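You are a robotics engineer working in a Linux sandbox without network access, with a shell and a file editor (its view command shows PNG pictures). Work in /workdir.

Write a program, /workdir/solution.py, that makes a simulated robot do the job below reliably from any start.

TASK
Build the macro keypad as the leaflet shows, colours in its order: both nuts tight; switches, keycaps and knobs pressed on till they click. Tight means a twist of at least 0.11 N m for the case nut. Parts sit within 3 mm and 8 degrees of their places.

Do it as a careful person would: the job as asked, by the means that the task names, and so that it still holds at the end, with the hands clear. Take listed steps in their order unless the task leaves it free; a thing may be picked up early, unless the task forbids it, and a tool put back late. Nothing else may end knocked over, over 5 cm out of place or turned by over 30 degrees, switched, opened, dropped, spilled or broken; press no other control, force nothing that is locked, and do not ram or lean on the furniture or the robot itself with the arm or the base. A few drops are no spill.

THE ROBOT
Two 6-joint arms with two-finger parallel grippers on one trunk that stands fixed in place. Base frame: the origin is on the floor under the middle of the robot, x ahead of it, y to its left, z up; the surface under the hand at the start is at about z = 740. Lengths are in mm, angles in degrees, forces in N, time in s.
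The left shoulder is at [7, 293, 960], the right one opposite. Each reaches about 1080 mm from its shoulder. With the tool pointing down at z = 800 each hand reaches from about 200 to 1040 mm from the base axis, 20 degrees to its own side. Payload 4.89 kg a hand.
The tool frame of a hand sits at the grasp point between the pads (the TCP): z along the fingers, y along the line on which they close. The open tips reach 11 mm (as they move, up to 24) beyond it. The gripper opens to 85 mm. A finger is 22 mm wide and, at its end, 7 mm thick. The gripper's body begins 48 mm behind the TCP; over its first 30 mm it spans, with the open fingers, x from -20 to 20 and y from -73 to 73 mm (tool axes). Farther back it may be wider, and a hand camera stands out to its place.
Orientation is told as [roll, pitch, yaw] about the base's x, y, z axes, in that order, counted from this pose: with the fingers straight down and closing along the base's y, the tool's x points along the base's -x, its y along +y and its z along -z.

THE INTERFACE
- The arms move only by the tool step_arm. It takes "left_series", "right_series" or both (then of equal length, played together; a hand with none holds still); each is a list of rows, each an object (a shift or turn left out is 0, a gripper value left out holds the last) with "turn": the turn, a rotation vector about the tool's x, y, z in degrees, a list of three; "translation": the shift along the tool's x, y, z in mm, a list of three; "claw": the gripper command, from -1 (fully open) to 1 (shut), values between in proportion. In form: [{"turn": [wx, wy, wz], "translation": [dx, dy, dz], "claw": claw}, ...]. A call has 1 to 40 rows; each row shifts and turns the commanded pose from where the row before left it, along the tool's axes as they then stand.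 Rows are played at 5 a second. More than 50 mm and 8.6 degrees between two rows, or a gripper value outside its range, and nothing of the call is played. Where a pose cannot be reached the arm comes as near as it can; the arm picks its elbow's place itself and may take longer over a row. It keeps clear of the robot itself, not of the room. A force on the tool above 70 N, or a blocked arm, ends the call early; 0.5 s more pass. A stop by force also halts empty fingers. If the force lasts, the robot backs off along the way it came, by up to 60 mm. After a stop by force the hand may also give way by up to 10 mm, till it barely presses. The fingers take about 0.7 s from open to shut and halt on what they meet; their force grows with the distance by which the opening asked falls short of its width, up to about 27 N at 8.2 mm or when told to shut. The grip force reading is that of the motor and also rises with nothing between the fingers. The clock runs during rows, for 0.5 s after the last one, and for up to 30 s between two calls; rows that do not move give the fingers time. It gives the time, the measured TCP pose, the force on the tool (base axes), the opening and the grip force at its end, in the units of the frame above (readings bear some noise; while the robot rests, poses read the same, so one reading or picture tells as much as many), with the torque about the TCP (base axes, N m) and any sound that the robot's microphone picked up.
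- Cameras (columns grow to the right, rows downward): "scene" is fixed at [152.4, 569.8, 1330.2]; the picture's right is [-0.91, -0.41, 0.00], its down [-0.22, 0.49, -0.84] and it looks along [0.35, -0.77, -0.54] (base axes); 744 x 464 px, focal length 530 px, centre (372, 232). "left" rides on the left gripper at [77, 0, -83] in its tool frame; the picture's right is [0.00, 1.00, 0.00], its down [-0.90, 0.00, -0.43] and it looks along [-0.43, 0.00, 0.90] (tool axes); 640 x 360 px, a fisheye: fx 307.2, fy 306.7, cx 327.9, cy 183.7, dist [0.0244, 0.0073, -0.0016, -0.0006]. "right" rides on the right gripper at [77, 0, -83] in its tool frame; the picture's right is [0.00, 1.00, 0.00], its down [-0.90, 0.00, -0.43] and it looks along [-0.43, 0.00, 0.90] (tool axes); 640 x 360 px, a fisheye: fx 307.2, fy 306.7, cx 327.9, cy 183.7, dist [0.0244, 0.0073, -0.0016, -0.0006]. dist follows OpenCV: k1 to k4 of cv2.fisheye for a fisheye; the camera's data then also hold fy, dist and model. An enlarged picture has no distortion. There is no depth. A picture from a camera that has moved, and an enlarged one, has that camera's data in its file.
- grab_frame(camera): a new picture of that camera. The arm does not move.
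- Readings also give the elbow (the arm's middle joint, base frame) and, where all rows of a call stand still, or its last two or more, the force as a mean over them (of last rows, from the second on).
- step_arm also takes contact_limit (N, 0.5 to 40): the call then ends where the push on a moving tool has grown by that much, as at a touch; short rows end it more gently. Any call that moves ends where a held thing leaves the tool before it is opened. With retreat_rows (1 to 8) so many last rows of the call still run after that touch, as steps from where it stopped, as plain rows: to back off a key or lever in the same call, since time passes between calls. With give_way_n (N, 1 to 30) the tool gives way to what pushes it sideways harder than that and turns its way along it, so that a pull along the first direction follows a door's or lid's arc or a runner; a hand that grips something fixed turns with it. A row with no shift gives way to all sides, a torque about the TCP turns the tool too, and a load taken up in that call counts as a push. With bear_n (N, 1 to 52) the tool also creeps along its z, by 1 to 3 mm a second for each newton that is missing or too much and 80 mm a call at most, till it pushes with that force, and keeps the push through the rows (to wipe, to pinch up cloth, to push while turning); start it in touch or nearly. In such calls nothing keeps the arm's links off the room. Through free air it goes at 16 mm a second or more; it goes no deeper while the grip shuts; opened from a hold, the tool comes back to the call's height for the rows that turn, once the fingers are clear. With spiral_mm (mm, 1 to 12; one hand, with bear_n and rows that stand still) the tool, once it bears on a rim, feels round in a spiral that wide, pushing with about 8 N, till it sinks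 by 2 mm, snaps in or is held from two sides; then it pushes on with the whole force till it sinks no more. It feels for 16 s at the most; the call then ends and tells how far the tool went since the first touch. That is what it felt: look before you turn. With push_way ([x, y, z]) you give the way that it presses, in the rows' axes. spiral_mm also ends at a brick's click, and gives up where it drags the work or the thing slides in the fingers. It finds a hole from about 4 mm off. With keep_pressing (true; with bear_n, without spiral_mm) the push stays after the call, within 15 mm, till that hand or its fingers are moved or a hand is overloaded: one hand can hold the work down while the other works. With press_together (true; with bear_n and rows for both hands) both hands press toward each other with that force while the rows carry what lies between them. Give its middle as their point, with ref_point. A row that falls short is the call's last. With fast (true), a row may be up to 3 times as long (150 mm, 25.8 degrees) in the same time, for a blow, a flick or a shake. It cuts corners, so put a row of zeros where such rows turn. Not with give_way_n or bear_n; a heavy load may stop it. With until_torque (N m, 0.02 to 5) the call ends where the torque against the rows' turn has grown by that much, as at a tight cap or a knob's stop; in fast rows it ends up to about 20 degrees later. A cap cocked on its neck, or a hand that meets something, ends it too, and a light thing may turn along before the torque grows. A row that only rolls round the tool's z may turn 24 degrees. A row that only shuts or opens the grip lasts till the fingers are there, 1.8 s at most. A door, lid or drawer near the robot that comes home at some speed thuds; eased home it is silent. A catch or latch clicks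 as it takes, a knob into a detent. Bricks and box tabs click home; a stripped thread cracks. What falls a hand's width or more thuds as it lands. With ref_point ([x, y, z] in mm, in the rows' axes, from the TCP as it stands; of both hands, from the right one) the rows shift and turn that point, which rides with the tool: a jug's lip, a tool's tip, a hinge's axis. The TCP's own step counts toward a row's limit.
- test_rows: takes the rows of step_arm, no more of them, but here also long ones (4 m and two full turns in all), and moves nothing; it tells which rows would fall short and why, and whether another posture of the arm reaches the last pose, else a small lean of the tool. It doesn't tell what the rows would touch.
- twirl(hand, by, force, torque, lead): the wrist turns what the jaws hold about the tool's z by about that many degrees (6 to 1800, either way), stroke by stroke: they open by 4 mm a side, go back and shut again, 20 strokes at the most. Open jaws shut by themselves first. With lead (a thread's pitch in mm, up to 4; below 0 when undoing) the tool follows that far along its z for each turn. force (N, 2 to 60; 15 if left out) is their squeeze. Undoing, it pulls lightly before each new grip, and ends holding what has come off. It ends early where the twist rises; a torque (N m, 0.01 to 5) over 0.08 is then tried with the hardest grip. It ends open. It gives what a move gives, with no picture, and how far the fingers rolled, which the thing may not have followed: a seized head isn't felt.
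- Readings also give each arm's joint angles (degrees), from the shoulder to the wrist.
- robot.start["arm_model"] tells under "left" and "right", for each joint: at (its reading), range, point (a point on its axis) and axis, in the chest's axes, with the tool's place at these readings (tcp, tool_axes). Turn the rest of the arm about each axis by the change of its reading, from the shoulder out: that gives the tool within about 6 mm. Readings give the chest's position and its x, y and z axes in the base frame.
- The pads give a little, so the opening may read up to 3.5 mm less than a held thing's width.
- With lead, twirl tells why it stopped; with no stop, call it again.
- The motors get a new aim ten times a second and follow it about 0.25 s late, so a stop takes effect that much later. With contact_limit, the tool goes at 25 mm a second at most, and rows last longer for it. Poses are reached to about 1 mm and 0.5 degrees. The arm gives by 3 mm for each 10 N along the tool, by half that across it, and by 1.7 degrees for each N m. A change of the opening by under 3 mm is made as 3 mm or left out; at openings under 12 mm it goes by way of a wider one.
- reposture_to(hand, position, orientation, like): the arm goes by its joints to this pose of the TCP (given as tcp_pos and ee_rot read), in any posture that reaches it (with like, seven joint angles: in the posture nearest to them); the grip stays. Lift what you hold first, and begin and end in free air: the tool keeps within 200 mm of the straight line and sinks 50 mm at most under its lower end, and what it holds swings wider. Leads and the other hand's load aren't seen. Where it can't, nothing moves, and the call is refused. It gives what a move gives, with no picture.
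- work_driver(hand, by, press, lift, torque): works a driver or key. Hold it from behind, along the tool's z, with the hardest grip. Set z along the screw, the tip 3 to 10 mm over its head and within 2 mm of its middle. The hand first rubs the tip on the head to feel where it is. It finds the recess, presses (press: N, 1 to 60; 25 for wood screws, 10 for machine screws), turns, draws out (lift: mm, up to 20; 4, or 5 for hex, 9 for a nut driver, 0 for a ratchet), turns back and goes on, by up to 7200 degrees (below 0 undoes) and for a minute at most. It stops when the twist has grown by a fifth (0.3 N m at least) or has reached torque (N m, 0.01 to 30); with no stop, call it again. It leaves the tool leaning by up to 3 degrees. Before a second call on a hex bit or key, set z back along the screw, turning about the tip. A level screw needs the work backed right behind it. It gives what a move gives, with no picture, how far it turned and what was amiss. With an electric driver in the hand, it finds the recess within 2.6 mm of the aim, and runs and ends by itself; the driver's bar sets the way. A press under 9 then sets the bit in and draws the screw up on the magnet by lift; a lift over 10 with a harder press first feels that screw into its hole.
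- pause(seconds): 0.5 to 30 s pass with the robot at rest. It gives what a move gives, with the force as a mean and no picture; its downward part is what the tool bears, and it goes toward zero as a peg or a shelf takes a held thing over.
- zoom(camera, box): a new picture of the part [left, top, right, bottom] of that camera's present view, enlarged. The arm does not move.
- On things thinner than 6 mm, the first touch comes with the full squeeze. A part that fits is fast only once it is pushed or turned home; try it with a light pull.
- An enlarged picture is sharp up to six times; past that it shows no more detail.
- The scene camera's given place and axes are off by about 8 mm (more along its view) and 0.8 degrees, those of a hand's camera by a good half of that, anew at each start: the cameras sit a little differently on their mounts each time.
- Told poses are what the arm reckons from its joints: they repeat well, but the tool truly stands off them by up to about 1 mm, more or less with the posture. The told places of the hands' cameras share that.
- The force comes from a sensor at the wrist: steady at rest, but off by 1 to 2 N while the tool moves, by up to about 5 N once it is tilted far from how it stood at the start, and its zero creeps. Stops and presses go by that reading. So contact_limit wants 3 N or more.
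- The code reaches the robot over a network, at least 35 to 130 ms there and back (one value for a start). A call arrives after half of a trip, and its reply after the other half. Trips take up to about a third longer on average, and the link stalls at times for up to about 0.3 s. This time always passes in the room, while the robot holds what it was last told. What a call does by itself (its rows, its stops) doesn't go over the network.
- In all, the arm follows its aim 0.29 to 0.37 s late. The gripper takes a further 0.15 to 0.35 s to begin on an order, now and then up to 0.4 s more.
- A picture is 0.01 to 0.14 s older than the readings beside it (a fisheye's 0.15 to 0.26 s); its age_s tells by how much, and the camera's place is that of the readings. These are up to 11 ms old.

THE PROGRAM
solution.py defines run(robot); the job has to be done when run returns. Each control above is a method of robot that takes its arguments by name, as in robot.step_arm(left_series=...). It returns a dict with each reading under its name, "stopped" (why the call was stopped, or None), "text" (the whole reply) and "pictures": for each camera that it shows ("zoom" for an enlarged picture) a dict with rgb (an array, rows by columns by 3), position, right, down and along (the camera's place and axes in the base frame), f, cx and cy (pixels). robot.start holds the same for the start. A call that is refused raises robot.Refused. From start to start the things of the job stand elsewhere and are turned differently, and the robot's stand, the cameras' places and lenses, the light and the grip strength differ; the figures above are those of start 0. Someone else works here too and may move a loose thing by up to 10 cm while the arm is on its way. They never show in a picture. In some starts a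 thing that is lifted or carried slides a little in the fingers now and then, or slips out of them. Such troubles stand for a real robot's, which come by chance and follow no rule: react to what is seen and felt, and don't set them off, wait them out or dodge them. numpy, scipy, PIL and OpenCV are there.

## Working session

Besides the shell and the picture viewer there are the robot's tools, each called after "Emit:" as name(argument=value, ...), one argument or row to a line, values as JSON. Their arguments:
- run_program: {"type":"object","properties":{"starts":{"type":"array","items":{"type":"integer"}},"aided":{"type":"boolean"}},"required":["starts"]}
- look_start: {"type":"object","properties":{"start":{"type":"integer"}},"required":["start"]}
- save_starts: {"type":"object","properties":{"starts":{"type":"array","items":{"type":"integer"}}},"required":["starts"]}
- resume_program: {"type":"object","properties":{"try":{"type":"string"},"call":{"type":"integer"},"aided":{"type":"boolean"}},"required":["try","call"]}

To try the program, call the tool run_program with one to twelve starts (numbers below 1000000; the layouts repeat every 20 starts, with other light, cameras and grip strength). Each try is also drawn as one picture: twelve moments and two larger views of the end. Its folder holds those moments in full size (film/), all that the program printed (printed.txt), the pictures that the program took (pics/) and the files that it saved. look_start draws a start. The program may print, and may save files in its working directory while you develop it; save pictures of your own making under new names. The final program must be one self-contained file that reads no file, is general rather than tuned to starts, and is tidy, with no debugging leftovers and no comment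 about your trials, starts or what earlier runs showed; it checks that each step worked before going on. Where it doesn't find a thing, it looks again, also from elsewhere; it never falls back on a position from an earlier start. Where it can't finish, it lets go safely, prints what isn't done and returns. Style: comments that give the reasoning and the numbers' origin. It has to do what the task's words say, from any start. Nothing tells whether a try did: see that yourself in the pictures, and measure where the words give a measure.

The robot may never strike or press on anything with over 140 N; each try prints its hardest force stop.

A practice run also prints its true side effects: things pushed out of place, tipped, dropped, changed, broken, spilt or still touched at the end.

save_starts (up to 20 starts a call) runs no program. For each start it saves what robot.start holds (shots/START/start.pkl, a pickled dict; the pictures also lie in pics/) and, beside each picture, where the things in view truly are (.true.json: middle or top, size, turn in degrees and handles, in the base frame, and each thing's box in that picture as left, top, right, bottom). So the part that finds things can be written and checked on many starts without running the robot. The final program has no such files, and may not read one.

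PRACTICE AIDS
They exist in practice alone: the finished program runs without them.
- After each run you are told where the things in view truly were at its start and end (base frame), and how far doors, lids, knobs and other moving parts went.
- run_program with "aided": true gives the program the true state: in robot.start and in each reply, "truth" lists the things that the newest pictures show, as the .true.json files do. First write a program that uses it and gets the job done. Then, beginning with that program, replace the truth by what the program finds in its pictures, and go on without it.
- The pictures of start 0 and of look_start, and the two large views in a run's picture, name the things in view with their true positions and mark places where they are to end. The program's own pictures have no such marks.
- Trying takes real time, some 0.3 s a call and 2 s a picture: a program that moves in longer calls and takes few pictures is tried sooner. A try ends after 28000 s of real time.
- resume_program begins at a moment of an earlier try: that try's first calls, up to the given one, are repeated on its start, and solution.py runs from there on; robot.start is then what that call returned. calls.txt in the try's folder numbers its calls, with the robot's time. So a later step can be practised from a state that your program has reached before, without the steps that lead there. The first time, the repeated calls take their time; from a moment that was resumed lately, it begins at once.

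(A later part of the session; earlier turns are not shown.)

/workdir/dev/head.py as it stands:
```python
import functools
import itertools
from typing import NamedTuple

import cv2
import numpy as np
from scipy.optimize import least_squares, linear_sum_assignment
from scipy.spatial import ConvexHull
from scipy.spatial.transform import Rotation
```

```bash
cd /workdir; cat src/55_moving.py src/60_handling.py; cat dev/hook.py dev/build.py dev/sum.py
```

```text
# ---------------------------------------------------------------------------------------------
# Getting about over the bench, and looking it over.
# ---------------------------------------------------------------------------------------------

TRAVEL_Z = 850  # the tips, and what they hold, then pass 35 mm over the tallest part
SURVEY_Z = 1050  # from here a picture shows 300 mm of the bench, and a part is 30 pixels wide
HOVER = 45  # this far back from a grasp the camera sees the part past the fingers
WRIST_BALL = (WRIST_RADIUS + 10) * unit(box(*[(-1, 0, 1)] * 3))


class Mover:
    def __init__(self, robot):
        self.robot, self.bench = robot, Bench()
        self.hands = [Hand(robot, "left"), Hand(robot, "right")]

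    def skin(self, hand, pose, width):
        """Points on the gripper and the wrist."""
        return np.vstack([pose(gripper(round(width)).cloud)] + [p + WRIST_BALL for p in hand.wrist_points(pose)])

    def raised(self, hand, pose, height):
        """The pose at that height at least, drawn toward the arm's base till it is in reach."""
        pose = pose.shifted(Z * max(0, height - pose.p[2]))
        inward = unit((hand.base - pose.p) * [1, 1, 0])
        return next((pose.shifted(inward * by) for by in range(0, 400, 10) if hand.reaches(pose.shifted(inward * by))),
                    pose)

    def is_free(self, hand, pose, width):
        """Whether hand and load keep a finger's breadth from everything."""
        points = self.skin(hand, pose, width)
        if hand.thing:
            points = np.vstack([points, (pose * hand.hold)(hand.thing.kind.cloud)])
        return points[:, 2].min() > MAT_Z + 12 and self.bench.room(points, 13) > 12 and self.bench.clutter_depth(points) < 0

    def travel(self, hand, goal, width=None):
        """To a pose in free air: straight if it is near, else up, across as low as is free, and down."""
        self.make_way(hand)
        start, widest = hand.aim, max(hand.width, width or 0)
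        near = np.linalg.norm(goal.p - start.p) < 120
        for height in [0] * int(near) + [TRAVEL_Z, 880, 920, 980]:
            first, last = (self.raised(hand, pose, height) for pose in (start, goal))
            if all(self.is_free(hand, pose, widest) for pose in hand.way(first, last, 25)):
                break
        poses = []
        for a, b in ((start, first), (first, last), (last, goal)):
            if np.linalg.norm(a.p - b.p) > 1 or b is last:
                poses += [a] * bool(poses) + hand.way(a, b)  # a still row keeps the corner square
        hand.follow(poses, width)

    def park(self, hand):
        rest = Pose([420, 500 * hand.sign, SURVEY_Z], DOWN)
        if np.linalg.norm(hand.aim.p - rest.p) > 10:
            self.go_high(hand, rest)

    def go_high(self, hand, goal, width=None):
        """Straight up to over the rags and the leaflet's middle first."""
        if hand.aim.p[2] < 920:
            hand.move(self.raised(hand, hand.aim, 980))
        hand.move(goal, width)

    def make_way(self, hand):
        for other in self.hands:
            if other is not hand:
                self.park(other)

    def station(self, hand, camera):
        """The pose, fingers down, that brings the camera nearest to a point at the survey's height."""
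        return self.raised(hand, Pose([camera[0] + MOUNT.p[0], camera[1], SURVEY_Z], DOWN), SURVEY_Z)

    def get_ready(self):
        """Finds the case, and the cameras' colour casts and true places."""
        views = []
        for x in (480, 640, 340):
            for hand in self.hands:
                self.go_high(hand, self.station(hand, (x, 190 * hand.sign - 50)))
                view = hand.zoom(328, 180, 179)
                if len(views) < 2:  # most of what it shows is grey
                    colours = view.rgb[::8, ::8].reshape(-1, 3) + 2
                    hand.white = np.median(colours / colours.mean(1, keepdims=True), axis=0)
                    view.rgb = np.float32(view.rgb / hand.white)
                views.append(view)
            self.bench.keypad.pose, quality = find_large(CASE, views, np.array([x + 160, -50, 0]), MAT_Z, (260, 400))
            if quality > 0.2:
                break
        else:
            raise Trouble("the case can't be seen")
        for hand in self.hands:
            # Pitched like this, the fingers stand out against the pale mat beside the case.
            for x, y in ((-20, 210), (20, 250), (-60, 170)):
                place = self.bench.keypad.pose.p + [x, y * hand.sign, 0]
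                self.go_high(hand, self.raised(hand, Pose(place, turn(Y * CAMERA_TILT) @ DOWN), 930))
                if hand.calibrate() > 0.65:
                    break
            else:
                raise Trouble(f"the {hand.side} camera doesn't show the fingers")

    def survey(self, attempt=0):
        """Looks over the whole bench in three rows; each further attempt from other places."""
        middle = self.bench.keypad.pose.p
        shift = [(0, 0), (45, 35), (-35, -35), (70, -25)][attempt % 4]
        views = []
        for x in (-215, -35, 135):
            for hand in self.hands:
                camera = middle + np.r_[np.add((x, 195 * hand.sign), shift), 0]
                self.go_high(hand, self.station(hand, camera), FULL_WIDTH)
                views += [hand.look(camera + [75, y, 0], 310) for y in (-105, 105)]
        self.bench.read(views, middle + X * 20)

    def read_leaflet(self):
        """The order of the caps' colours. A reading counts if it names each colour once."""
        picture = self.bench.leaflet((23, -90, 39))
        for back, hand in itertools.product((120, 170, 220), reversed(self.hands)):
            self.make_way(hand)
            self.go_high(hand, self.station(hand, picture - X * back))
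            colours = leaflet_colours(self.bench.leaflet, hand.look(picture, 240))
            if sorted(colours) == sorted(CAP_HUES):
                return colours
        raise Trouble("the leaflet can't be read")


# ---------------------------------------------------------------------------------------------
# Handling: choosing a grasp, looking closely, picking up, and setting a part down elsewhere.
# A choice has a cost; one point is about as bad as losing a millimetre of room.
# ---------------------------------------------------------------------------------------------

class Grasp(NamedTuple):
    hand: Hand
    tool: Pose  # in the thing's frame
    width: float
    gap: float = 4  # on each side, before the fingers close


class Fitting(NamedTuple):
    """How a part is held on its way into the keypad, and what it meets there."""
    width: float
    tips: float  # how far above the part's foot the fingertips stay
    places: list  # where the fingers may take it, the best first
    yaws: tuple  # of the closing line, from the part's y
    rim: float  # the height above its seat at which it sticks if it misses
    stop: float  # the height above its seat at which lowering ends if it has gone in


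MIDDLE, ASIDE = [(0, 0)], [(0, 0), (2.5, 0), (-2.5, 0)]  # a finger is wider than the key pitch
FITTINGS = {
    # The pockets leave no room for fingers: these two drop in from where the tips reach the tray.
    # Closing fingers rebound, and ride up over a wide part unless they overlap it by 6 mm or so.
    WEIGHT: Fitting(56, 3, MIDDLE, (0,), 10.2, 7.6),
    BATTERY: Fitting(46, 3, MIDDLE, (0, 180), 10.2, 7.6),
    # The board fills the tray, so it is held by a shaft, with the pads bearing its long end.
    BOARD: Fitting(6, 11.1, SHAFTS, (0, 180), 4.9, 0.3),
    PLATE: Fitting(44, 2, [(0, y) for y in (0, 30, -30, 60, -60)], (90, -90), 16.2, 2.4),
    NUT: Fitting(17.8, 8, MIDDLE, (0,), 8.2, 6),
    SWITCH: Fitting(14, 9.8, ASIDE, (0,), 8, 1.6),
    CAP: Fitting(18, 1.5, ASIDE, (0,), 3.8, 2.1),
    KNOB: Fitting(19.6, 5, MIDDLE, (0,), 9.7, 1),
}


def likenesses(kind):
    """The turns after which a part is the same again."""
    return [Pose(R=turn(Z * yaw)) for yaw in range(0, 360, kind.period or 15)]


def upright_holds(kind):
    """(cost, tool pose in the part's frame) for the holds in which it can be built in."""
    fitting = FITTINGS[kind]
    return [(0.5 * k, Pose([*place, fitting.tips + tip_depth(fitting.width)], turn(Z * yaw) @ DOWN))
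            for k, place in enumerate(fitting.places) for yaw in fitting.yaws]


def any_holds(thing):
    """(cost, tool pose in the part's frame, width) for all holds on a part, however it lies."""
    kind, down = thing.kind, -thing.pose.R[2]
    closings = [turn(Z * yaw) @ Y for yaw in range(0, 360, 90 if kind.period else 10)] + [Z, -Z]
    for y in closings:
        if abs(y @ down) > (0.72 if kind.period or abs(y[2]) else 0.2):
            continue
        width = np.ptp(kind.points @ y)
        for lean in range(-35, 36, 7):
            z = turn(y * lean) @ unit(down - y * (y @ down))
            R = np.c_[np.cross(y, z), y, z]
            for beyond, aside in itertools.product((4.5, 2.5, 0.5), (0, 3, -3, 6, -6)):
                cost = 0.05 * angle(z, down) + 10 * abs(y @ down) + (4.5 - beyond) + 0.4 * abs(aside) + 5 * abs(y[2])
                if width < 70 and angle(z, down) < 48:
                    yield cost, Pose(kind.middle + R @ [aside, 0, beyond - tip_depth(width)], R), width


def best_slant(kind, tool, width):
    """How far to slant the tool, camera up, so that a part in this hold is set down best.

    Gives a cost with it: most for each further regrasp, and some for what is left to gravity.
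    """
    base = np.ptp(kind.solids[0][np.abs(kind.solids[0][:, 2]) < 0.1, 0]) / 2
    safe = 0.6 * np.degrees(np.arctan(base / kind.middle[2]))  # of the angle at which it would tip over
    options = []
    for slant in range(-28, 65, 4):  # past 64 degrees the gripper's plug meets the bench
        axes = turn(Y * slant) @ DOWN
        part = Pose(R=axes) * tool.inverse()
        spare = (fingers(round(width)).points @ axes[2]).min() - part(kind.points)[:, 2].min()
        if spare > 1.8:
            if part.tilt <= safe:
                options.append((0.2 * part.tilt + 0.03 * abs(slant), slant))
            elif kind in SMALL and 75 < part.tilt < 110:
                options.append((60 + 0.2 * abs(part.tilt - 88) + 0.03 * abs(slant), slant))
    return min(options, default=(np.inf, 0))


class Handler(Mover):
    def __init__(self, robot):
        super().__init__(robot)
        self.misses = []  # tool poses at which a grasp failed

    def risk(self, hand, pose, width):
        """The cost of a tool pose and of the straight way into it; infinite if it can't be had."""
        if not (hand.reaches(pose) and hand.reaches(pose.back(HOVER + 15))):
            return np.inf
        points = self.skin(hand, pose, width)
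        if pose.R[2, 2] > -0.97:
            points = np.vstack([points - pose.R[:, 2] * by for by in (0, 15, 30)])
        room = self.bench.room(points, 6)
        if room < 0.5:
            return np.inf
        repeats = sum(np.linalg.norm(miss.p - pose.p) < 8 and angle(miss.R[:, 2], pose.R[:, 2]) < 10
                      and abs(miss.R[:, 1] @ pose.R[:, 1]) > 0.93 for miss in self.misses)
        across = max(0, -hand.sign * pose.p[1] - 150)  # far on the other side, the other hand does better
        return (12 / room + 0.5 * max(0, self.bench.clutter_depth(points) + 4) + 15 * repeats
                + 0.005 * abs(hand.roll(pose)) + 0.03 * across)

    def grasp_risk(self, thing, grasp):
        """With a little more for a long way or turn, so that the hand at work is kept."""
        hand, pose = grasp.hand, thing.pose * grasp.tool
        effort = 0.005 * (np.linalg.norm(hand.aim.p - pose.p) + abs(hand.roll(pose) - hand.roll(hand.aim)))
        return self.risk(hand, pose, grasp.width + 2 * grasp.gap) + effort

    def plan_seat(self, kind, grasp, seat):
        """Of the like poses at a seat (in the case's frame), the one with most room, and its cost."""
        def risk(place):
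            lifted = place.shifted(Z * FITTINGS[kind].stop * (kind not in SMALL))
            tool = self.bench.keypad.pose * lifted * grasp.tool
            return sum(self.risk(grasp.hand, tool, grasp.width + extra) for extra in (0, 6)) / 2
        return cheapest([(0, seat * like) for like in likenesses(kind)], risk)

    def plan_direct(self, thing, seat):
        """The best grasp that takes a part straight to its seat (or None), and its cost."""
        if thing.pose.tilt > (3 if thing.kind in SMALL else 25) or self.bench.lying_on(thing):
            return None, np.inf
        width, options = FITTINGS[thing.kind].width, []
        for hand, (cost, tool) in itertools.product(self.hands, upright_holds(thing.kind)):
            cost += self.plan_seat(thing.kind, Grasp(hand, tool, width), seat)[1]
            options += [(cost, Grasp(hand, like * tool, width, gap)) for like in likenesses(thing.kind) for gap in (4, 2)]
        return cheapest(options, lambda grasp: self.grasp_risk(thing, grasp))

    def plan_look(self, thing):
        """A grasp of the air over a part, from before which it can be looked at."""
        options = []
        for hand, lean, yaw, lift in itertools.product(self.hands, (0, 25, 45), range(0, 360, 45), (0, 30, 60)):
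            outward = turn(unit(np.cross(thing.middle - hand.base, Z)) * lean)  # a leaning tool reaches farther
            tool = Pose(thing.middle + Z * lift, outward @ turn(Z * yaw) @ DOWN)
            options.append((0.1 * lift + 0.3 * lean, Grasp(hand, thing.pose.inverse() * tool, 20)))
        grasp = cheapest(options, lambda grasp: self.grasp_risk(thing, grasp))[0]
        if grasp is None:
            raise Trouble(f"the {thing} is out of reach")
        return grasp

    def plan_relay(self, thing):
        """The best grasp for setting a part down elsewhere, upright if it can be (or None)."""
        kind = thing.kind
        holds = [] if kind in (BOARD, PLATE) else list(any_holds(thing))
        if thing.pose.tilt < 25:
            holds += [(cost, like * tool, FITTINGS[kind].width)
                      for cost, tool in upright_holds(kind) for like in likenesses(kind)]
        options = []
        for cost, tool, width in holds:
            if (thing.pose * tool)(fingers(round(width)).points)[:, 2].min() > TABLE_Z + 1:
                cost += best_slant(kind, tool, width)[0]
                options += [(cost, Grasp(hand, tool, width, gap)) for hand in self.hands for gap in (4, 2)]
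        return cheapest(options, lambda grasp: self.grasp_risk(thing, grasp))[0]

    def plan_setting_down(self, thing, grasp, near):
        """A tool pose that sets the part down at a free place near a point, where both hands reach."""
        kind, hand = thing.kind, grasp.hand
        slant = best_slant(kind, grasp.tool, grasp.width)[1]
        axes = [turn(Z * yaw) @ turn(Y * slant) @ DOWN @ grasp.tool.R.T for yaw in range(0, 360, 30)]
        options = []
        if kind in SMALL:  # the room around it doesn't depend on its turn
            places = [(kind.resting(R, pose(kind.middle), pose.p[2]), room)
                      for pose, room in self.bench.free_places(kind, np.eye(3)) for R in axes]
        else:
            places = [place for R in axes[::3] for place in self.bench.free_places(kind, R)]
        for pose, room in places:
            middle = pose(kind.middle)
            far = max(np.linalg.norm((middle - each.base)[:2]) for each in self.hands) > 860
            options.append((0.02 * np.linalg.norm(middle - near) + 150 / room + 10 * far, pose * grasp.tool))
        tool = cheapest(options, lambda tool: self.risk(hand, tool, grasp.width + 12))[0]
        if tool is None:
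            raise Trouble(f"there is no free place for the {thing}")
        return tool

    # Looking closely

    def views_of(self, hand, kind, pose, size=None):
        ends = (-65, 65) if kind.radius > 100 else (0,)
        return [hand.look(pose(kind.middle + Y * y), size or min(170, 2 * kind.radius + 45)) for y in ends]

    def approach(self, thing, grasp):
        """Looks at a part from above and then from before the grasp, and fits its pose anew."""
        hand, width = grasp.hand, grasp.width + 2 * grasp.gap
        hover = (thing.pose * grasp.tool).back(HOVER)
        level = turn_onto(hover.R[:, 2], -Z) @ hover.R
        spot = thing.pose(grasp.tool.p * [1, 1, 0])
        stands = [(cost + 2 * (R is not level) + 0.05 * (z - TRAVEL_Z), Pose(spot, R) * Pose((x, y, spot[2] - z)))
                  for cost, x, y in ((0, -55, 0), (2, -20, 65), (2, -20, -65))
                  for z in (TRAVEL_Z, 890, 940) for R in (level, hover.R)]
        above = cheapest(stands, lambda pose: 0 if hand.reaches(pose) and self.is_free(hand, pose, width) else np.inf)[0]
        views = []
        for pose in (above or self.raised(hand, hover, 940), hover):
            self.travel(hand, pose, width)
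            views += self.views_of(hand, thing.kind, thing.pose)
        for view in views:
            view.blockers += [(other.kind, other.pose) for other in self.bench.things
                              if other is not thing and other.kind not in SMALL]
        self.measure(thing, views)

    def measure(self, thing, views):
        kind, floors = thing.kind, self.bench.supports(thing.middle)
        if kind in SMALL:
            pose, score = fit_small(kind, views, thing.middle, floors, closely=True)
            there = score > 1 and (kind is not CAP or cap_colour(pose, views) == thing.colour)
        else:
            pose, quality = fit_large(kind, thing.pose, views, floors)
            there = quality > 0.25
        if not there:
            self.bench.phantoms.append(thing)
            raise Trouble(f"the {thing} isn't where it was")
        thing.pose = pose

    # Picking up and setting down

    def reach_for(self, thing, grasp):
        """Brings the open fingers round a part."""
        hand, goal = grasp.hand, thing.pose * grasp.tool
        self.travel(hand, goal.back(HOVER), grasp.width + 2 * grasp.gap)
        self.misses.append(goal)  # until it has worked
        if all(hand.feel_to(goal, 5) > 1.5 for _ in range(2)):  # a true touch stops it twice
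            raise Trouble(f"the fingers touched something on their way to the {thing}")

    def pick(self, thing, grasp):
        hand, goal = grasp.hand, thing.pose * grasp.tool
        self.reach_for(thing, grasp)
        hand.set_width(0)
        if not -3.5 < hand.width - grasp.width < 2.5:  # the pads give by up to 3.5 mm
            trouble = Trouble(f"the fingers closed to {hand.width:.0f} mm at the {thing}")
            hand.set_width(max(hand.width + 6, grasp.width + 2 * grasp.gap))  # lest they lift what they caught
            raise trouble
        self.misses.pop()
        self.bench.things.remove(thing)
        self.bench.uncovered |= thing.kind is BOARD and thing.pose.p[2] > MAT_Z + 4
        hand.thing, hand.grip_width = thing, hand.width
        off = goal.inverse()(hand.pose.p) * [1, 0, 1]  # along y the fingers have centred the part
        hand.hold = grasp.tool.inverse().shifted(-off)
        hand.move(hand.aim.shifted(Z * HOVER), step=20)

    def relay(self, thing):
        """Moves a part that was just looked at to a free place, or else the part next to it."""
        grasp = self.plan_relay(thing)
        if grasp is None:
            outline = thing.pose(thing.kind.cloud)
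            gaps = [(other.kind.distance(other.pose, outline, 25), other) for other in self.bench.things if other is not thing]
            neighbour = cheapest([pair for pair in gaps if pair[0] < 25],
                                 lambda other: 0 if self.plan_relay(other) else np.inf)[0]
            if neighbour is None:
                raise Trouble(f"there is no room to take the {thing}")
            return self.move_aside(neighbour)
        tool = self.plan_setting_down(thing, grasp, thing.middle)
        self.pick(thing, grasp)
        self.set_down(grasp.hand, tool)

    def move_aside(self, thing):
        self.approach(thing, self.plan_relay(thing) or self.plan_look(thing))
        if self.plan_relay(thing) is None:
            raise Trouble(f"the {thing} is in the way, and there is no room to take it")
        self.relay(thing)

    def set_down(self, hand, tool):
        thing = hand.thing
        self.travel(hand, tool.shifted(Z * HOVER))
        for height, step in ((8, 5), (-0.3, 2)):
            hand.feel_to(tool.shifted(Z * height), step)
        thing.pose = hand.pose * hand.hold
        hand.let_go(6)
        self.bench.things.append(thing)
        hand.move(hand.aim.back(HOVER), step=20)
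        if thing.pose.tilt < 45:  # it falls onto its foot
            R = turn_onto(thing.pose.R[:, 2], Z) @ thing.pose.R
            thing.pose = thing.kind.resting(R, thing.middle, self.bench.floors(thing.middle)[0])




# ======== development hook (not part of the final program) ========
import pickle, time, traceback
np.set_printoptions(suppress=True,precision=2,linewidth=200)
Pose.__repr__=lambda s:f'{s.p.round(1)} y{s.yaw:.1f} t{s.tilt:.1f}'
EV=[]; NOW=[0.,0]; LOGF=open('log.txt','w'); NV=[0]
def say(*a): print(f'{NOW[0]:6.0f} c{NOW[1]}',*a,file=LOGF,flush=True)
class Spy:
    def __init__(s,r): s.r=r; s.start=r.start; s.Refused=r.Refused; s.prev=None
    def __getattr__(s,n):
        def f(**k):
            o=getattr(s.r,n)(**k); NOW[0]=o.get('time_s',NOW[0]); NOW[1]+=1; s.last=o
            if n=='zoom' and s.prev=='step_arm' and 32<NOW[1]<200 and SETTLE:
                pp=s.r.pause(seconds=0.6); o2=s.r.zoom(**k); NOW[1]+=2
                a,b=(x['pictures']['zoom']['rgb'].mean(2)[100:400,170:470].astype(np.float32) for x in (o,o2))
                say('   settle',np.round(cv2.phaseCorrelate(cv2.GaussianBlur(a,(0,0),1.5),cv2.GaussianBlur(b,(0,0),1.5),cv2.createHanningWindow((300,300),cv2.CV_32F))[0],1),np.array(pp[k['camera']+'_tcp_pos'])-s.moved[k['camera']+'_tcp_pos'],round(o['pictures']['zoom']['f'])); o=o2
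            s.prev=n
            if n=='step_arm': s.moved=o
            snd=[l for l in o['text'].split('\n') if 'heard' in l]
            if snd or (o['stopped'] and 'contact_limit' not in k) or n=='twirl': say('   !',n,o['stopped'],*snd,o.get('fingers rolled',''))
            return o
        return f
def wrap_(cls,name,after=None,before=None):
    f=getattr(cls,name)
    def g(s,*a,**k):
        b=before(s,*a,**k) if before else None
        r=f(s,*a,**k)
        if after: after(s,r,b,*a,**k)
        return r
    setattr(cls,name,g)
def _z(s,v,b,*a):
    v.id=NOW[1]; v.meta=dict(id=NOW[1],f=v.f,centre=v.centre,camera=(v.camera.p,v.camera.R),side=s.side,width=s.width,tool=(s.pose.p,s.pose.R),hand=s)
wrap_(Hand,'zoom',_z)
def pk(p): return (p.p,p.R)
def tk(t): return (t.kind.name,t.colour,pk(t.pose))
def vk(v):
    m=dict(v.meta); m['white']=m.pop('hand').white; m['blockers']=[(getattr(s,'name','fingers'),pk(p)) for s,p in v.blockers]; return m
B_=[None]
def event(tag,views,**k):
    b=B_[0].bench
    EV.append(dict(tag=tag,views=[vk(v) for v in views],built=[tk(t) for t in b.built],things=[tk(t) for t in b.things],keypad=pk(b.keypad.pose),mat=b.mat and pk(b.mat),leaflet=b.leaflet and pk(b.leaflet),**k))
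    pickle.dump(EV,open('events.pkl','wb'))
_refine=refine; _fs=fit_small; _fl=fit_large
def refine(shape,pose,views,freedom=FLAT,reaches=(2,1.2,.7,.5),axes=np.eye(3)):
    import sys; who=sys._getframe(1).f_code.co_name
    r=_refine(shape,pose,views,freedom,reaches,axes)
    if who in('check_hold','seat_error','final_check'):
        d=r[0](shape.middle)-pose(shape.middle)
        say('  ',who,shape.name,f'q{r[1]:.2f}','d',d@axes,'rot',turn_vector(r[0].R@pose.R.T)@axes,*([r[0]] if who=='find_keypad' else []))
        event(who,views,kind=shape.name,start=pk(pose),result=pk(r[0]),quality=r[1],freedom=freedom,reaches=reaches,axes=axes)
    return r
def fit_small(kind,views,spot,floors,closely=False):
    t=time.time(); r=_fs(kind,views,spot,floors,closely)
    if closely:
        say('   fit',kind.name,r[0],f's{r[1]:.2f}','d',r[0](kind.middle)-spot,f'{time.time()-t:.1f}s'); event('fit_small',views,kind=kind.name,spot=spot,floors=floors,result=pk(r[0]),quality=r[1])
    return r
def fit_large(kind,pose,views,floors):
    r=_fl(kind,pose,views,floors); say('   fit',kind.name,r[0],f'q{r[1]:.2f}','d',r[0].p-pose.p); event('fit_large',views,kind=kind.name,start=pk(pose),floors=floors,result=pk(r[0]),quality=r[1]); return r
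_fk=fit_keypad
def fit_keypad(shape,pose,views,near):
    r=_fk(shape,pose,views,near); loc=pose.inverse()(near)
    say('   keypad',f'q{r[1]:.2f}','d',(r[0](loc)-near)[:2],r[0]); event('find_keypad',views,kind='face',start=pk(pose),near=near,result=pk(r[0]),quality=r[1]); return r
def _rb(s,views,middle): event('survey',views,middle=middle)
def _ra(s,r,b,views,middle):
    import collections
    say('survey',s.keypad.pose,dict(collections.Counter(str(t).split()[0][:3] for t in s.things)))
    im=(255*np.clip(s.map.rgb/255.,0,1)**.8).astype(np.uint8); im[np.abs(s.clutter)<1.1]=(255,0,255)
    for t in s.things+[s.keypad,Thing(MAT,s.mat),Thing(LEAFLET,s.leaflet)]:
        for u in s.map.project(t.kind.edges(t.pose,s.map)[0]): cv2.circle(im,tuple(np.round(np.clip(u,-9999,9999)).astype(int)),0,(0,255,255),-1)
        if t.kind in SMALL: cv2.putText(im,f'{str(t)[:3]}{t.pose.tilt:.0f}',tuple(int(a) for a in s.map.project(t.middle)+[12,0]),0,.5,(255,255,0))
    cv2.imwrite(f'map{NOW[1]:04d}.jpg',im[:,:,::-1])
wrap_(Bench,'read',_ra,_rb)
wrap_(Mover,'read_leaflet',lambda s,r,b:say('leaflet',r))
wrap_(Hand,'calibrate',lambda s,r,b:say('calibrate',s.side,round(r,2),(MOUNT.inverse()*s.mount).p,s.white))
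wrap_(Hand,'feel_to',lambda s,r,b,goal,step:say('   feel left',round(r,1),'F',s.force,'off',s.pose.inverse()(goal.p)[:2],'stop' if s.stopped else '',*(['at',(B_[0].bench.keypad.pose.inverse()*s.pose*s.hold).p,s.side[0],round((s.pose*Pose(R=DOWN)).yaw)] if s.thing else [])))
wrap_(Hand,'press',lambda s,r,b,f:say('   press',f,'sank',round(b-s.pose.p[2],1),'F',s.force),lambda s,f:s.pose.p[2])
wrap_(Handler,'pick',lambda s,r,b,t,g:say('   picked w',g.hand.width),lambda s,t,g:say('  pick',t,g.hand.side,t.pose*g.tool*Pose(R=DOWN),'w',round(g.width,1),'gap',g.gap,'risk',round(s.risk(g.hand,t.pose*g.tool,g.width+2*g.gap),1)))
wrap_(Handler,'set_down',None,lambda s,h,t:say('  set down',h.thing,t*h.hold,'tool',t*Pose(R=DOWN)))
def _state(s):
    b=s.bench
    return dict(built=[tk(t) for t in b.built],keypad=pk(b.keypad.pose),hands=[(pk(h.mount),h.white) for h in s.hands])
wrap_(Builder,'finish_off',None,lambda s,t,h,seat:say('FINISH OFF',t))
wrap_(Builder,'build_in',None,lambda s,n,seat:(say('TAKE',n),pickle.dump(_state(s),open(f'state{NOW[1]:04d}.pkl','wb'))))
_ti=Trouble.__init__
def _t(s,*a): say('TROUBLE',*a); _ti(s,*a)
Trouble.__init__=_t
_bi=Builder.__init__
def _b(s,r): _bi(s,r); B_[0]=s
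Builder.__init__=_b
SETTLE=False
RESUME=None
if RESUME:
    import base64; ST=pickle.loads(base64.b64decode(RESUME[1])); NOW[1]=RESUME[0]
    KINDS={k.name:k for k in (WEIGHT,BATTERY,BOARD,PLATE)+SMALL}
    def _gr(s):
        for h,(m,w) in zip(s.hands,ST['hands']): h.mount,h.white=Pose(*m),np.array(w)
        s.bench.keypad.pose=Pose(*ST['keypad'])
        for n,c,p in ST['built']: s.bench.add_built(Thing(KINDS[n],None,c),Pose(*p))
    Builder.get_ready=_gr
_run=run
def run(robot):
    t=time.time(); robot.start.setdefault('chest position',[0,0,960])
    try: _run(Spy(robot))
    except Exception: say(traceback.format_exc()); print('CRASH',traceback.format_exc()[-200:])
    finally: say('END built',len(B_[0].bench.built),'real',round(time.time()-t)); print('built',len(B_[0].bench.built),'sim',NOW[0])
"""build.py [final | resume RUN CALL]"""
import glob,sys,pickle,base64,os
os.chdir('/workdir')
s=(open('dev/doc.py').read() if os.path.exists('dev/doc.py') else '')+open('dev/head.py').read()+'\n\n'+'\n\n\n'.join(open(f).read().strip() for f in sorted(glob.glob('src/[1-9]*.py')))+'\n'
if sys.argv[1:2]==['exp']: s+=open(sys.argv[2]).read()
elif sys.argv[1:2]!=['final']:
    h=open('dev/hook.py').read()
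    if sys.argv[1:2]==['resume']:
        c=int(sys.argv[3]); st=pickle.load(open(f'runs/{sys.argv[2]}/state{c:04d}.pkl','rb'))
        def pl(x): return x.tolist() if hasattr(x,'tolist') else {k:pl(v) for k,v in x.items()} if isinstance(x,dict) else [pl(v) for v in x] if isinstance(x,(list,tuple)) else x
        h=h.replace('RESUME=None',f'RESUME=({c},{base64.b64encode(pickle.dumps(pl(st)))!r})')
    s+=h
open('solution.py','w').write(s); compile(s,'solution.py','exec'); print(len(s.split('\n')),'lines')
import sys,glob,re
for f in sorted(glob.glob(f'/workdir/runs/{sys.argv[1]}_start*/log.txt'),key=lambda f:int(re.search(r'start(\d+)',f)[1])):
    L=open(f).read().split('\n'); print('==',f.split('/')[-2],[l for l in L if 'END' in l],'relays',sum('set down' in l for l in L))
    for l in L:
        if 'TROUBLE' in l or 'thud' in l or 'crack' in l or 'left the tool' in l or 'Error' in l: print('  ',' '.join(l.split())[:110])
```

```bash
cd /workdir; cat src/30_things.py src/35_finding.py
```

```text
# ---------------------------------------------------------------------------------------------
# The things of the job. Sizes were measured in enlarged pictures. Each frame has its origin
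# under the middle of the thing, z up and y along its length, as it stands in the keypad.
# ---------------------------------------------------------------------------------------------

TABLE_Z = 740.2
MAT_Z = 748.2

# Places in the case's frame. The studs stand off the middle line, so board and plate are keyed.
STUDS = [(8, 108), (8, -108)]
SHAFTS = [(0, -46), (0, -77)]
KEYS = [(0, 80 - 19.05 * k) for k in range(6)]  # the usual key pitch, from the end without knobs
POCKETS = {"weight": (0, 45), "battery": (0, -45)}
POCKET_Z, BOARD_Z, PLATE_Z, PLATE_TOP, STUD_TOP = 5.2, 15.4, 17.0, 25.0, 33.2

BOARD_HEIGHTS = (TABLE_Z + 1, MAT_Z + 3, MAT_Z + 10, MAT_Z + 16)  # it may lie on rests or on other parts

# Hues after white balance.
CAP_HUES = {"red": 3, "orange": 26, "yellow": 51, "green": 129, "blue": 221, "white": None}


class Kind(Shape):
    """A shape with what else is known of such things.

    period: the turn about z after which it is the same again (0 if it is round).
    tilts: the tilts at which it can lie still on a flat floor.
    """

    def __init__(self, name, solids, marks=(), step=1.0, walls=None, period=360, tilts=(0,), hue=None):
        super().__init__(solids, marks, step, walls)
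        self.name, self.period, self.tilts, self.hue = name, period, tilts, hue


STUD_RODS = [[circle(3, BOARD_Z, at), circle(3, 25, at), circle(2.1, STUD_TOP, at)] for at in STUDS]
PINS = Kind("pins", STUD_RODS + [rod(3, PLATE_TOP, BOARD_Z + 20.6, at, 0.6) for at in SHAFTS])  # they pass the plate
CASE = Kind("case", [[rectangle(27.6, 125.5, 0, 3), rectangle(30.7, 128.6, 18.6, 4.5), rectangle(29.7, 127.6, 20.3, 4)]]
            + STUD_RODS,
            [rectangle(22.6, 120.6, 20.3), rectangle(15.5, 28.5, BOARD_Z, at=POCKETS["weight"]),
             rectangle(16.5, 23.5, BOARD_Z, at=POCKETS["battery"])], step=2, hue=222,
            walls=[block(27, 125, 0, BOARD_Z - 2.5, 1)] + STUD_RODS  # a low floor, so that the pockets show
            + [[rectangle(2.5, 125.5, 0, at=(25.1 * s, 0)), rectangle(4, 128, 20.2, at=(26.6 * s, 0))] for s in (1, -1)]
            + [[rectangle(27.6, 2.5, 0, at=(0, 123 * s)), rectangle(30, 4, 20.2, at=(0, 124.6 * s))] for s in (1, -1)])
BOARD = Kind("board", [block(22, 120, 0, 1.6, 0.1, 1.5)]
             + [rod(r, 1.6, top, at, 0.6) for at in SHAFTS for r, top in ((6, 8.6), (3, 20.6))],
             [circle(3.3, 1.6, at) for at in STUDS] + [rectangle(7, 7, 1.6, at=at) for at in KEYS],
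             step=1.5, hue=136)
PLATE = Kind("plate", [block(22, 120, 0, 8, 0.5, 1.5)],
             [rectangle(21.75, 119.75, 7.85)] + [circle(3.3, 8, at) for at in STUDS] + [circle(7.1, 8, at) for at in SHAFTS]
             + [rectangle(7.05, 7.05, 8, at=at) for at in KEYS], step=1.5)
PLATE_HOLES = Shape([rod(1, 0, 8)], PLATE.marks[1:])
WEIGHT = Kind("weight", [block(15, 28, 0, 10, 0.6)], [rectangle(14.7, 27.7, 9.8)], step=1.5, period=180, hue=44)
BATTERY = Kind("battery", [block(16, 23, 0, 10, 0.8)], [rectangle(15.6, 22.6, 9.7)], step=1.5, hue=165)
NUT = Kind("nut", [rod(6.8, 0, 6), [circle(8.5, 5.8), circle(8.9, 6.5), circle(8.9, 15.2), circle(8.2, 16)]],
           [circle(3.35, 16), circle(3.35, 0)], period=0, tilts=(0, 90, 180))
SWITCH = Kind("switch", [[rectangle(5.9, 5.9, 0)] + [rectangle(6.9, 6.9, z, 1, corner_points=2) for z in (1, 8)],
                         block(7.8, 7.8, 8, 9, 0.2, 0.8), block(7, 7, 8.4, 14, 0.6, 1.4),
                         block(3.5, 3.5, 13.9, 14.1, 0.05), rod(2, 14, 18)], step=0.8, period=90, tilts=(0, 80, 100, 140))
SWITCH_COLOURS = [(30, 30, 30)] * 2 + [(200, 200, 200)] + [(170, 50, 50)] * 2  # of its solids
CAP = Kind("cap", [[rectangle(9, 9, 0, 1.4), rectangle(9, 9, 6, 1.6), rectangle(7, 7, 12, 1.7)]],
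           [rectangle(3.3, 3.3, 0, 0.5), rectangle(9, 9, 0, 1.4), rectangle(7, 7, 12, 1.7)], period=90, tilts=(0, 90, 108, 180))
KNOB = Kind("knob", [[circle(9.7, 0), circle(9.75, 14), circle(7.5, 16.3), circle(4.5, 18.1), circle(1, 18.9)]],
            [circle(3.3, 0), circle(9.75, 14)], period=0, tilts=(0, 90))
MAT = Kind("mat", [block(144, 329, 0, 8, 0.5, 8)], step=6, period=180)
# The leaflet leans back by 30 degrees from its foot, which lies on the frame's y axis.
LEAFLET = Kind("leaflet", [[rectangle(150, 210, 0, at=(150, 0)), rectangle(2, 210, 260, at=(152, 0))]], step=4)
SMALL = (NUT, SWITCH, CAP, KNOB)


class Thing:
    def __init__(self, kind, pose, colour=None):
        self.kind, self.pose, self.colour = kind, pose, colour

    @property
    def middle(self):
        return self.pose(self.kind.middle)

    def __str__(self):
        return f"{self.colour} cap" if self.colour else self.kind.name


def combined(things):
    """One shape, in the frame of the first thing, for things that are put together."""
    frame = things[0].pose.inverse()
    solids, marks, walls = ([(frame * thing.pose)(points) for thing in things for points in getattr(thing.kind, part)]
                            for part in ("solids", "marks", "walls"))
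    return Kind("keypad", [[solid] for solid in solids], marks, 1.5, [[wall] for wall in walls], hue=CASE.hue)


class Trouble(Exception):
    """A step didn't work; the text says what was seen or felt."""


# ---------------------------------------------------------------------------------------------
# Finding and telling apart the things in pictures.
# ---------------------------------------------------------------------------------------------

def hsv(rgb):
    """Hue in degrees, saturation from 0 to 1 and brightness of each pixel."""
    pixels = cv2.cvtColor(np.float32(rgb).reshape(1, -1, 3), cv2.COLOR_RGB2HSV)
    return np.moveaxis(pixels.reshape(np.shape(rgb)), -1, 0)


def coloured(rgb, least):
    """Pixels with at least that saturation, but for shadows, which the warm light turns brown."""
    hue, saturation, value = hsv(rgb)
    brown = (np.abs(wrap(hue - 28)) < 25) & (saturation < 0.55) & (saturation * value < 40)
    return (saturation > least) & ~brown


def paint_of(kind, rgb):
    """How well each pixel's colour suits a kind, from 0 to 1."""
    if kind.hue is None:
        return None
    hue, _, value = hsv(rgb)
    match = np.exp(-(wrap(hue - kind.hue) / 22) ** 2) * coloured(rgb, 0.14)
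    return np.maximum(match, value > 225) if kind is WEIGHT else match  # polished brass may glare white


def pixels_of(kind, pose, views, around=False):
    """The colours in which the views show a thing, or the ground around it."""
    colours = [np.zeros((1, 3))]
    for view in views:
        mask = view.cover(kind, pose, 7) & ~view.cover(kind, pose, 2) if around else view.cover(kind, pose, -1)
        for shape, place in view.blockers if mask.any() else ():
            mask &= ~view.cover(shape, place)
        colours.append(view.rgb[mask])
    return np.vstack(colours)


def find_large(kind, views, middle, floor, reach, yaws=None, freedom=FLAT):
    """The best fit of a large, roughly level thing within reach of a point, and its quality."""
    long = kind.radius > 100
    z = floor + (0 if kind is LEAFLET else kind.solids[0][:, 2].max())
    top = Overhead(views, middle, np.add(reach, min(kind.radius, 130)), z, 0.4 if long else 0.7)
    ends = (0, 180) if yaws is None and long else (0,)
    if yaws is None:
        yaws = np.arange(0, 180, 2.5 if long else 6)  # steps of about 3 mm at the thing's ends
    poses = [Pose([*middle[:2], floor], turn(Z * yaw)) for yaw in yaws]
    rough = scan(kind, poses, [top], reach, paint_of(kind, top.rgb))[0][1]
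    # Seen from straight above a thing has no sides, so the true views have the last word.
    views = [view for view in views if view.shows(kind.edges(rough, view)[0]).mean() > 0.15]
    tops = [Overhead([view], rough.p, kind.radius + 15, z, 0.7) for view in views]
    fits = [(rough, 0.0)]
    for end in ends if views else ():
        poses = [rough * Pose(R=turn(Z * (end + step * 120 / kind.radius))) for step in (-1, 0, 1)]
        fits.append(refine(kind, scan(kind, poses, tops, 12)[0][1], views, freedom, (3, 2, 1.5, 1)))
    return max(fits, key=lambda fit: fit[1])


def fit_large(kind, pose, views, floors):
    """A large part's pose from close views, lying flat or propped up, and the fit's quality."""
    reaches = (3, 2, 1.2, 0.7, 0.5)
    flat = [find_large(kind, views, pose(kind.middle), floor, 15)[0] for floor in floors]
    fits = [refine(kind, start, views, FLAT, reaches) for start in flat]
    level = max(fits, key=lambda fit: fit[1])[0]
    starts = [level, pose]
    if kind is BOARD:
        starts += [find_large(kind, views, pose.p, z, 15, freedom=FREE)[0] for z in BOARD_HEIGHTS[1:]]
    elif kind is not PLATE:
        starts += [kind.resting(level.R @ turn(14 * axis), level(kind.middle), min(floors)) for axis in (X, -X, Y, -Y)]
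    for start in starts:
        pose, quality = refine(kind, start, views, FREE, (5,) + reaches)
        fits.append((pose, quality - 0.12))  # more freedom always fits better
    pose, quality = max(fits, key=lambda fit: fit[1])
    if kind is BATTERY:  # as in the leaflet, the longer line of its label belongs on the far side
        line = box(np.arange(2, 8, 0.3), np.r_[-17:-11.5:0.3, 12:17.3:0.3], [10])
        ink = [sum(sample(view.tone(1), view.project(pose(line * [side, 1, 1]))[:, None])[..., 0].std() for view in views)
               for side in (1, -1)]
        pose = pose * Pose(R=turn(Z * 180 * (ink[1] > ink[0])))
    return pose, quality


def fit_keypad(shape, pose, views, near):
    """The keypad's pose near a point, and the quality. Its many parallel edges want a scan first."""
    tops = [Overhead([view], near, 90, pose.p[2] + PLATE_TOP, 2.0) for view in views]
    return max((refine(shape, start, views, FLAT, reaches) for start in (pose, scan(shape, [pose], tops, 6)[0][1])
                for reaches in ((0.7, 0.5, 0.5), (1.5, 1, 0.7, 0.5))), key=lambda fit: fit[1])


def small_spots(top):
    """Where edges close round something of about 18 mm across, the clearest first."""
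    y, x = np.mgrid[-16:17, -16:17] / top.px
    r = np.hypot(x, y) + 1e-9
    ring = np.exp(-((r - 9) / 3.5) ** 2)
    ring /= ring.sum() * r ** 2
    score = (cv2.filter2D(top.grain[..., 0], -1, ring * (x * x - y * y))
             + cv2.filter2D(top.grain[..., 1], -1, ring * 2 * x * y))
    # A whole outline scores 0.4 to 0.9; one corner of something larger about 0.3.
    rows, columns = np.nonzero((score > 0.33) & (score == cv2.dilate(score, np.ones((25, 25)))) & top.clear)
    order = np.argsort(-score[rows, columns])
    return top.ground(np.c_[columns, rows][order], top.z)


def likely_kinds(top, spot):
    """The small kinds that the colours at a spot allow, each with a bonus for its score."""
    rows, columns = np.indices(top.clear.shape)
    u, v = top.project(spot)
    distance = np.where(top.clear, np.hypot(columns - u, rows - v) / top.px, 99)
    inner, outer = distance < 6.5, (distance > 14) & (distance < 22)
    if inner.sum() < 20 or outer.sum() < 20:
        return {}
    hue, saturation, value = hsv(top.rgb)
    around = np.median(value[outer])
    vivid = (saturation > 0.3) & (value > 0.3 * around)
    darkest, middle, brightest = np.percentile(value[inner], [5, 50, 95])
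    red = (vivid & (np.abs(wrap(hue)) < 14))[distance < 10].mean()
    if 0.008 < red < 0.4:  # the red stem is a small part of a switch
        return {SWITCH: 0.2}
    if middle < 0.4 * around:
        return {KNOB: 0, SWITCH: -0.2}
    even = 0.5 * (darkest / brightest - 0.55)  # a cap is of one shade; a nut has a bore and gleams
    if vivid[inner].mean() < 0.6:
        dull = 0.3 * (middle < 1.03 * np.percentile(value[outer], 80))  # the white cap outshines the mat
        return {CAP: even - dull, NUT: -even, SWITCH: -0.2 - even}
    return {CAP: even, NUT: -even} if 20 < np.median(hue[inner]) < 65 else {CAP: 0.1}


def colour_name(rgb):
    hue, saturation, _ = hsv(rgb)
    if saturation < 0.25:
        return "white"
    return min((name for name in CAP_HUES if name != "white"), key=lambda name: abs(wrap(hue - CAP_HUES[name])))


def cap_colour(pose, views):
    return colour_name(np.median(pixels_of(CAP, pose, views), axis=0))


def leaflet_colours(leaflet, view):
    """The caps' colours in the leaflet's picture "from above", from the end without knobs.

    It is at the sheet's lower right, with the knobs 22 mm apart and the keys 13.8 mm apart.
    """
    up, right = np.mgrid[30:61, 0:181]
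    sheet = leaflet(np.stack([0.5 * up, -right, 0.866 * up], -1))
    picture = cv2.blur(sample(view.rgb, view.project(sheet)), (7, 7))
    value = picture.max(2)
    column, row = cv2.minMaxLoc(value[5:-5, 118:148] + value[5:-5, 140:170])[2]  # where both knobs are black
    return [colour_name(picture[5 + row, round(118 + column - 91.5 + 13.8 * k)]) for k in range(6)]


def lying_poses(kind, spot, floor):
    """For each way in which a small part can lie flat: its poses, ten degrees of turn apart."""
    for tilt in kind.tilts:
        period = kind.period if tilt in (0, 180) else 360
        yield [kind.resting(turn(Z * yaw) @ turn(Y * tilt), spot, floor) for yaw in range(0, period or 1, 10)]


def leaning_poses(kind, spot, floor):
    """For each of a few slants: the poses of a small part that leans on something."""
    for tilt in (22, 45, 65, 135, 158):
        yield [kind.resting(turn(Z * way) @ turn(Y * tilt) @ turn(Z * spin), spot, floor)
               for way in range(0, 360, 30) for spin in range(0, kind.period or 1, 22)]


def switch_colours_met(pose, views):
    """How well a switch's black, white and red are met, up to 1. Its edges alone are ambiguous."""
    scores = []
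    for view in views:
        eye = pose.inverse()(view.camera.p)
        drawn = np.zeros(view.rgb.shape, np.uint8)
        for solid, colour in sorted(zip(SWITCH.solids, SWITCH_COLOURS), key=lambda pair: -abs(pair[0][:, 2].mean() - eye[2])):
            cv2.fillConvexPoly(drawn, view.outline(pose(solid)), colour)
        a, b = (np.append(np.sqrt(np.float32(image[drawn[..., 0] > 0])), 0) for image in (drawn, view.rgb))
        scores.append(unit(a - a.mean()) @ unit(b - b.mean()))
    return np.mean(scores)


def fit_small(kind, views, spot, floors, closely=False):
    """How a small part lies at a spot, and a score (over 1 if it is there).

    Only close views from two sides can show that it leans.
    """
    def fit(start, freedom, reaches):
        pose, quality = refine(kind, start, views, freedom, reaches)
        colours = switch_colours_met(pose, views) - 0.7 if kind is SWITCH else 0
        return pose, scan(kind, [pose], tops, 0)[0][0] + quality + colours

    tops = [Overhead([view], spot, 30, spot[2], 2.0 if closely else 1.5) for view in views]
    reaches = (1.5, 1, 0.7, 0.5) if closely else (1.5, 1)
    fits = [fit(scan(kind, poses, tops, 7)[0][1], FLAT, reaches)
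            for floor in floors for poses in lying_poses(kind, spot, floor)]
    fits = [(pose, score - 0.06 * (pose.tilt > 1)) for pose, score in fits]  # most parts stand upright
    if closely:
        rough = [scan(kind, poses, tops, 6)[0] for poses in leaning_poses(kind, spot, min(floors))]
        for start, _ in sorted(fits, key=lambda fit: -fit[1])[:2] + [(pose, 0) for _, pose in rough]:
            pose, score = fit(start, FREE, (3, 2) + reaches)
            foot = pose(kind.points)[:, 2].min()
            floor = min(floors, key=lambda z: abs(z - foot))
            flat = min(kind.tilts, key=lambda tilt: abs(tilt - pose.tilt))
            if abs(flat - pose.tilt) < 9 and abs(foot - floor) < 3:  # within what two views can tell
                R = turn(unit(np.cross(Z, pose.R[:, 2])) * (flat - pose.tilt)) @ pose.R
                pose = refine(kind, kind.resting(R, pose(kind.middle), floor), views, FLAT, reaches)[0]
            # More freedom always fits better, and a part rarely floats.
            fits.append((pose, score - 0.12 - min(0.2, 0.03 * max(0, abs(foot - floor) - 1.5))))
    return max(fits, key=lambda fit: fit[1])
```

```bash
cd /workdir; python dev/build.py; free -m; df -h /workdir | tail -1; du -sh runs
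```

```text
1888 lines
               total        used        free      shared  buff/cache   available
Mem:            3984         364        3381          13         465        3620
Swap:              0           0           0
/dev/vda        252G  3.6G   78G   5% /
1.8G	runs
```

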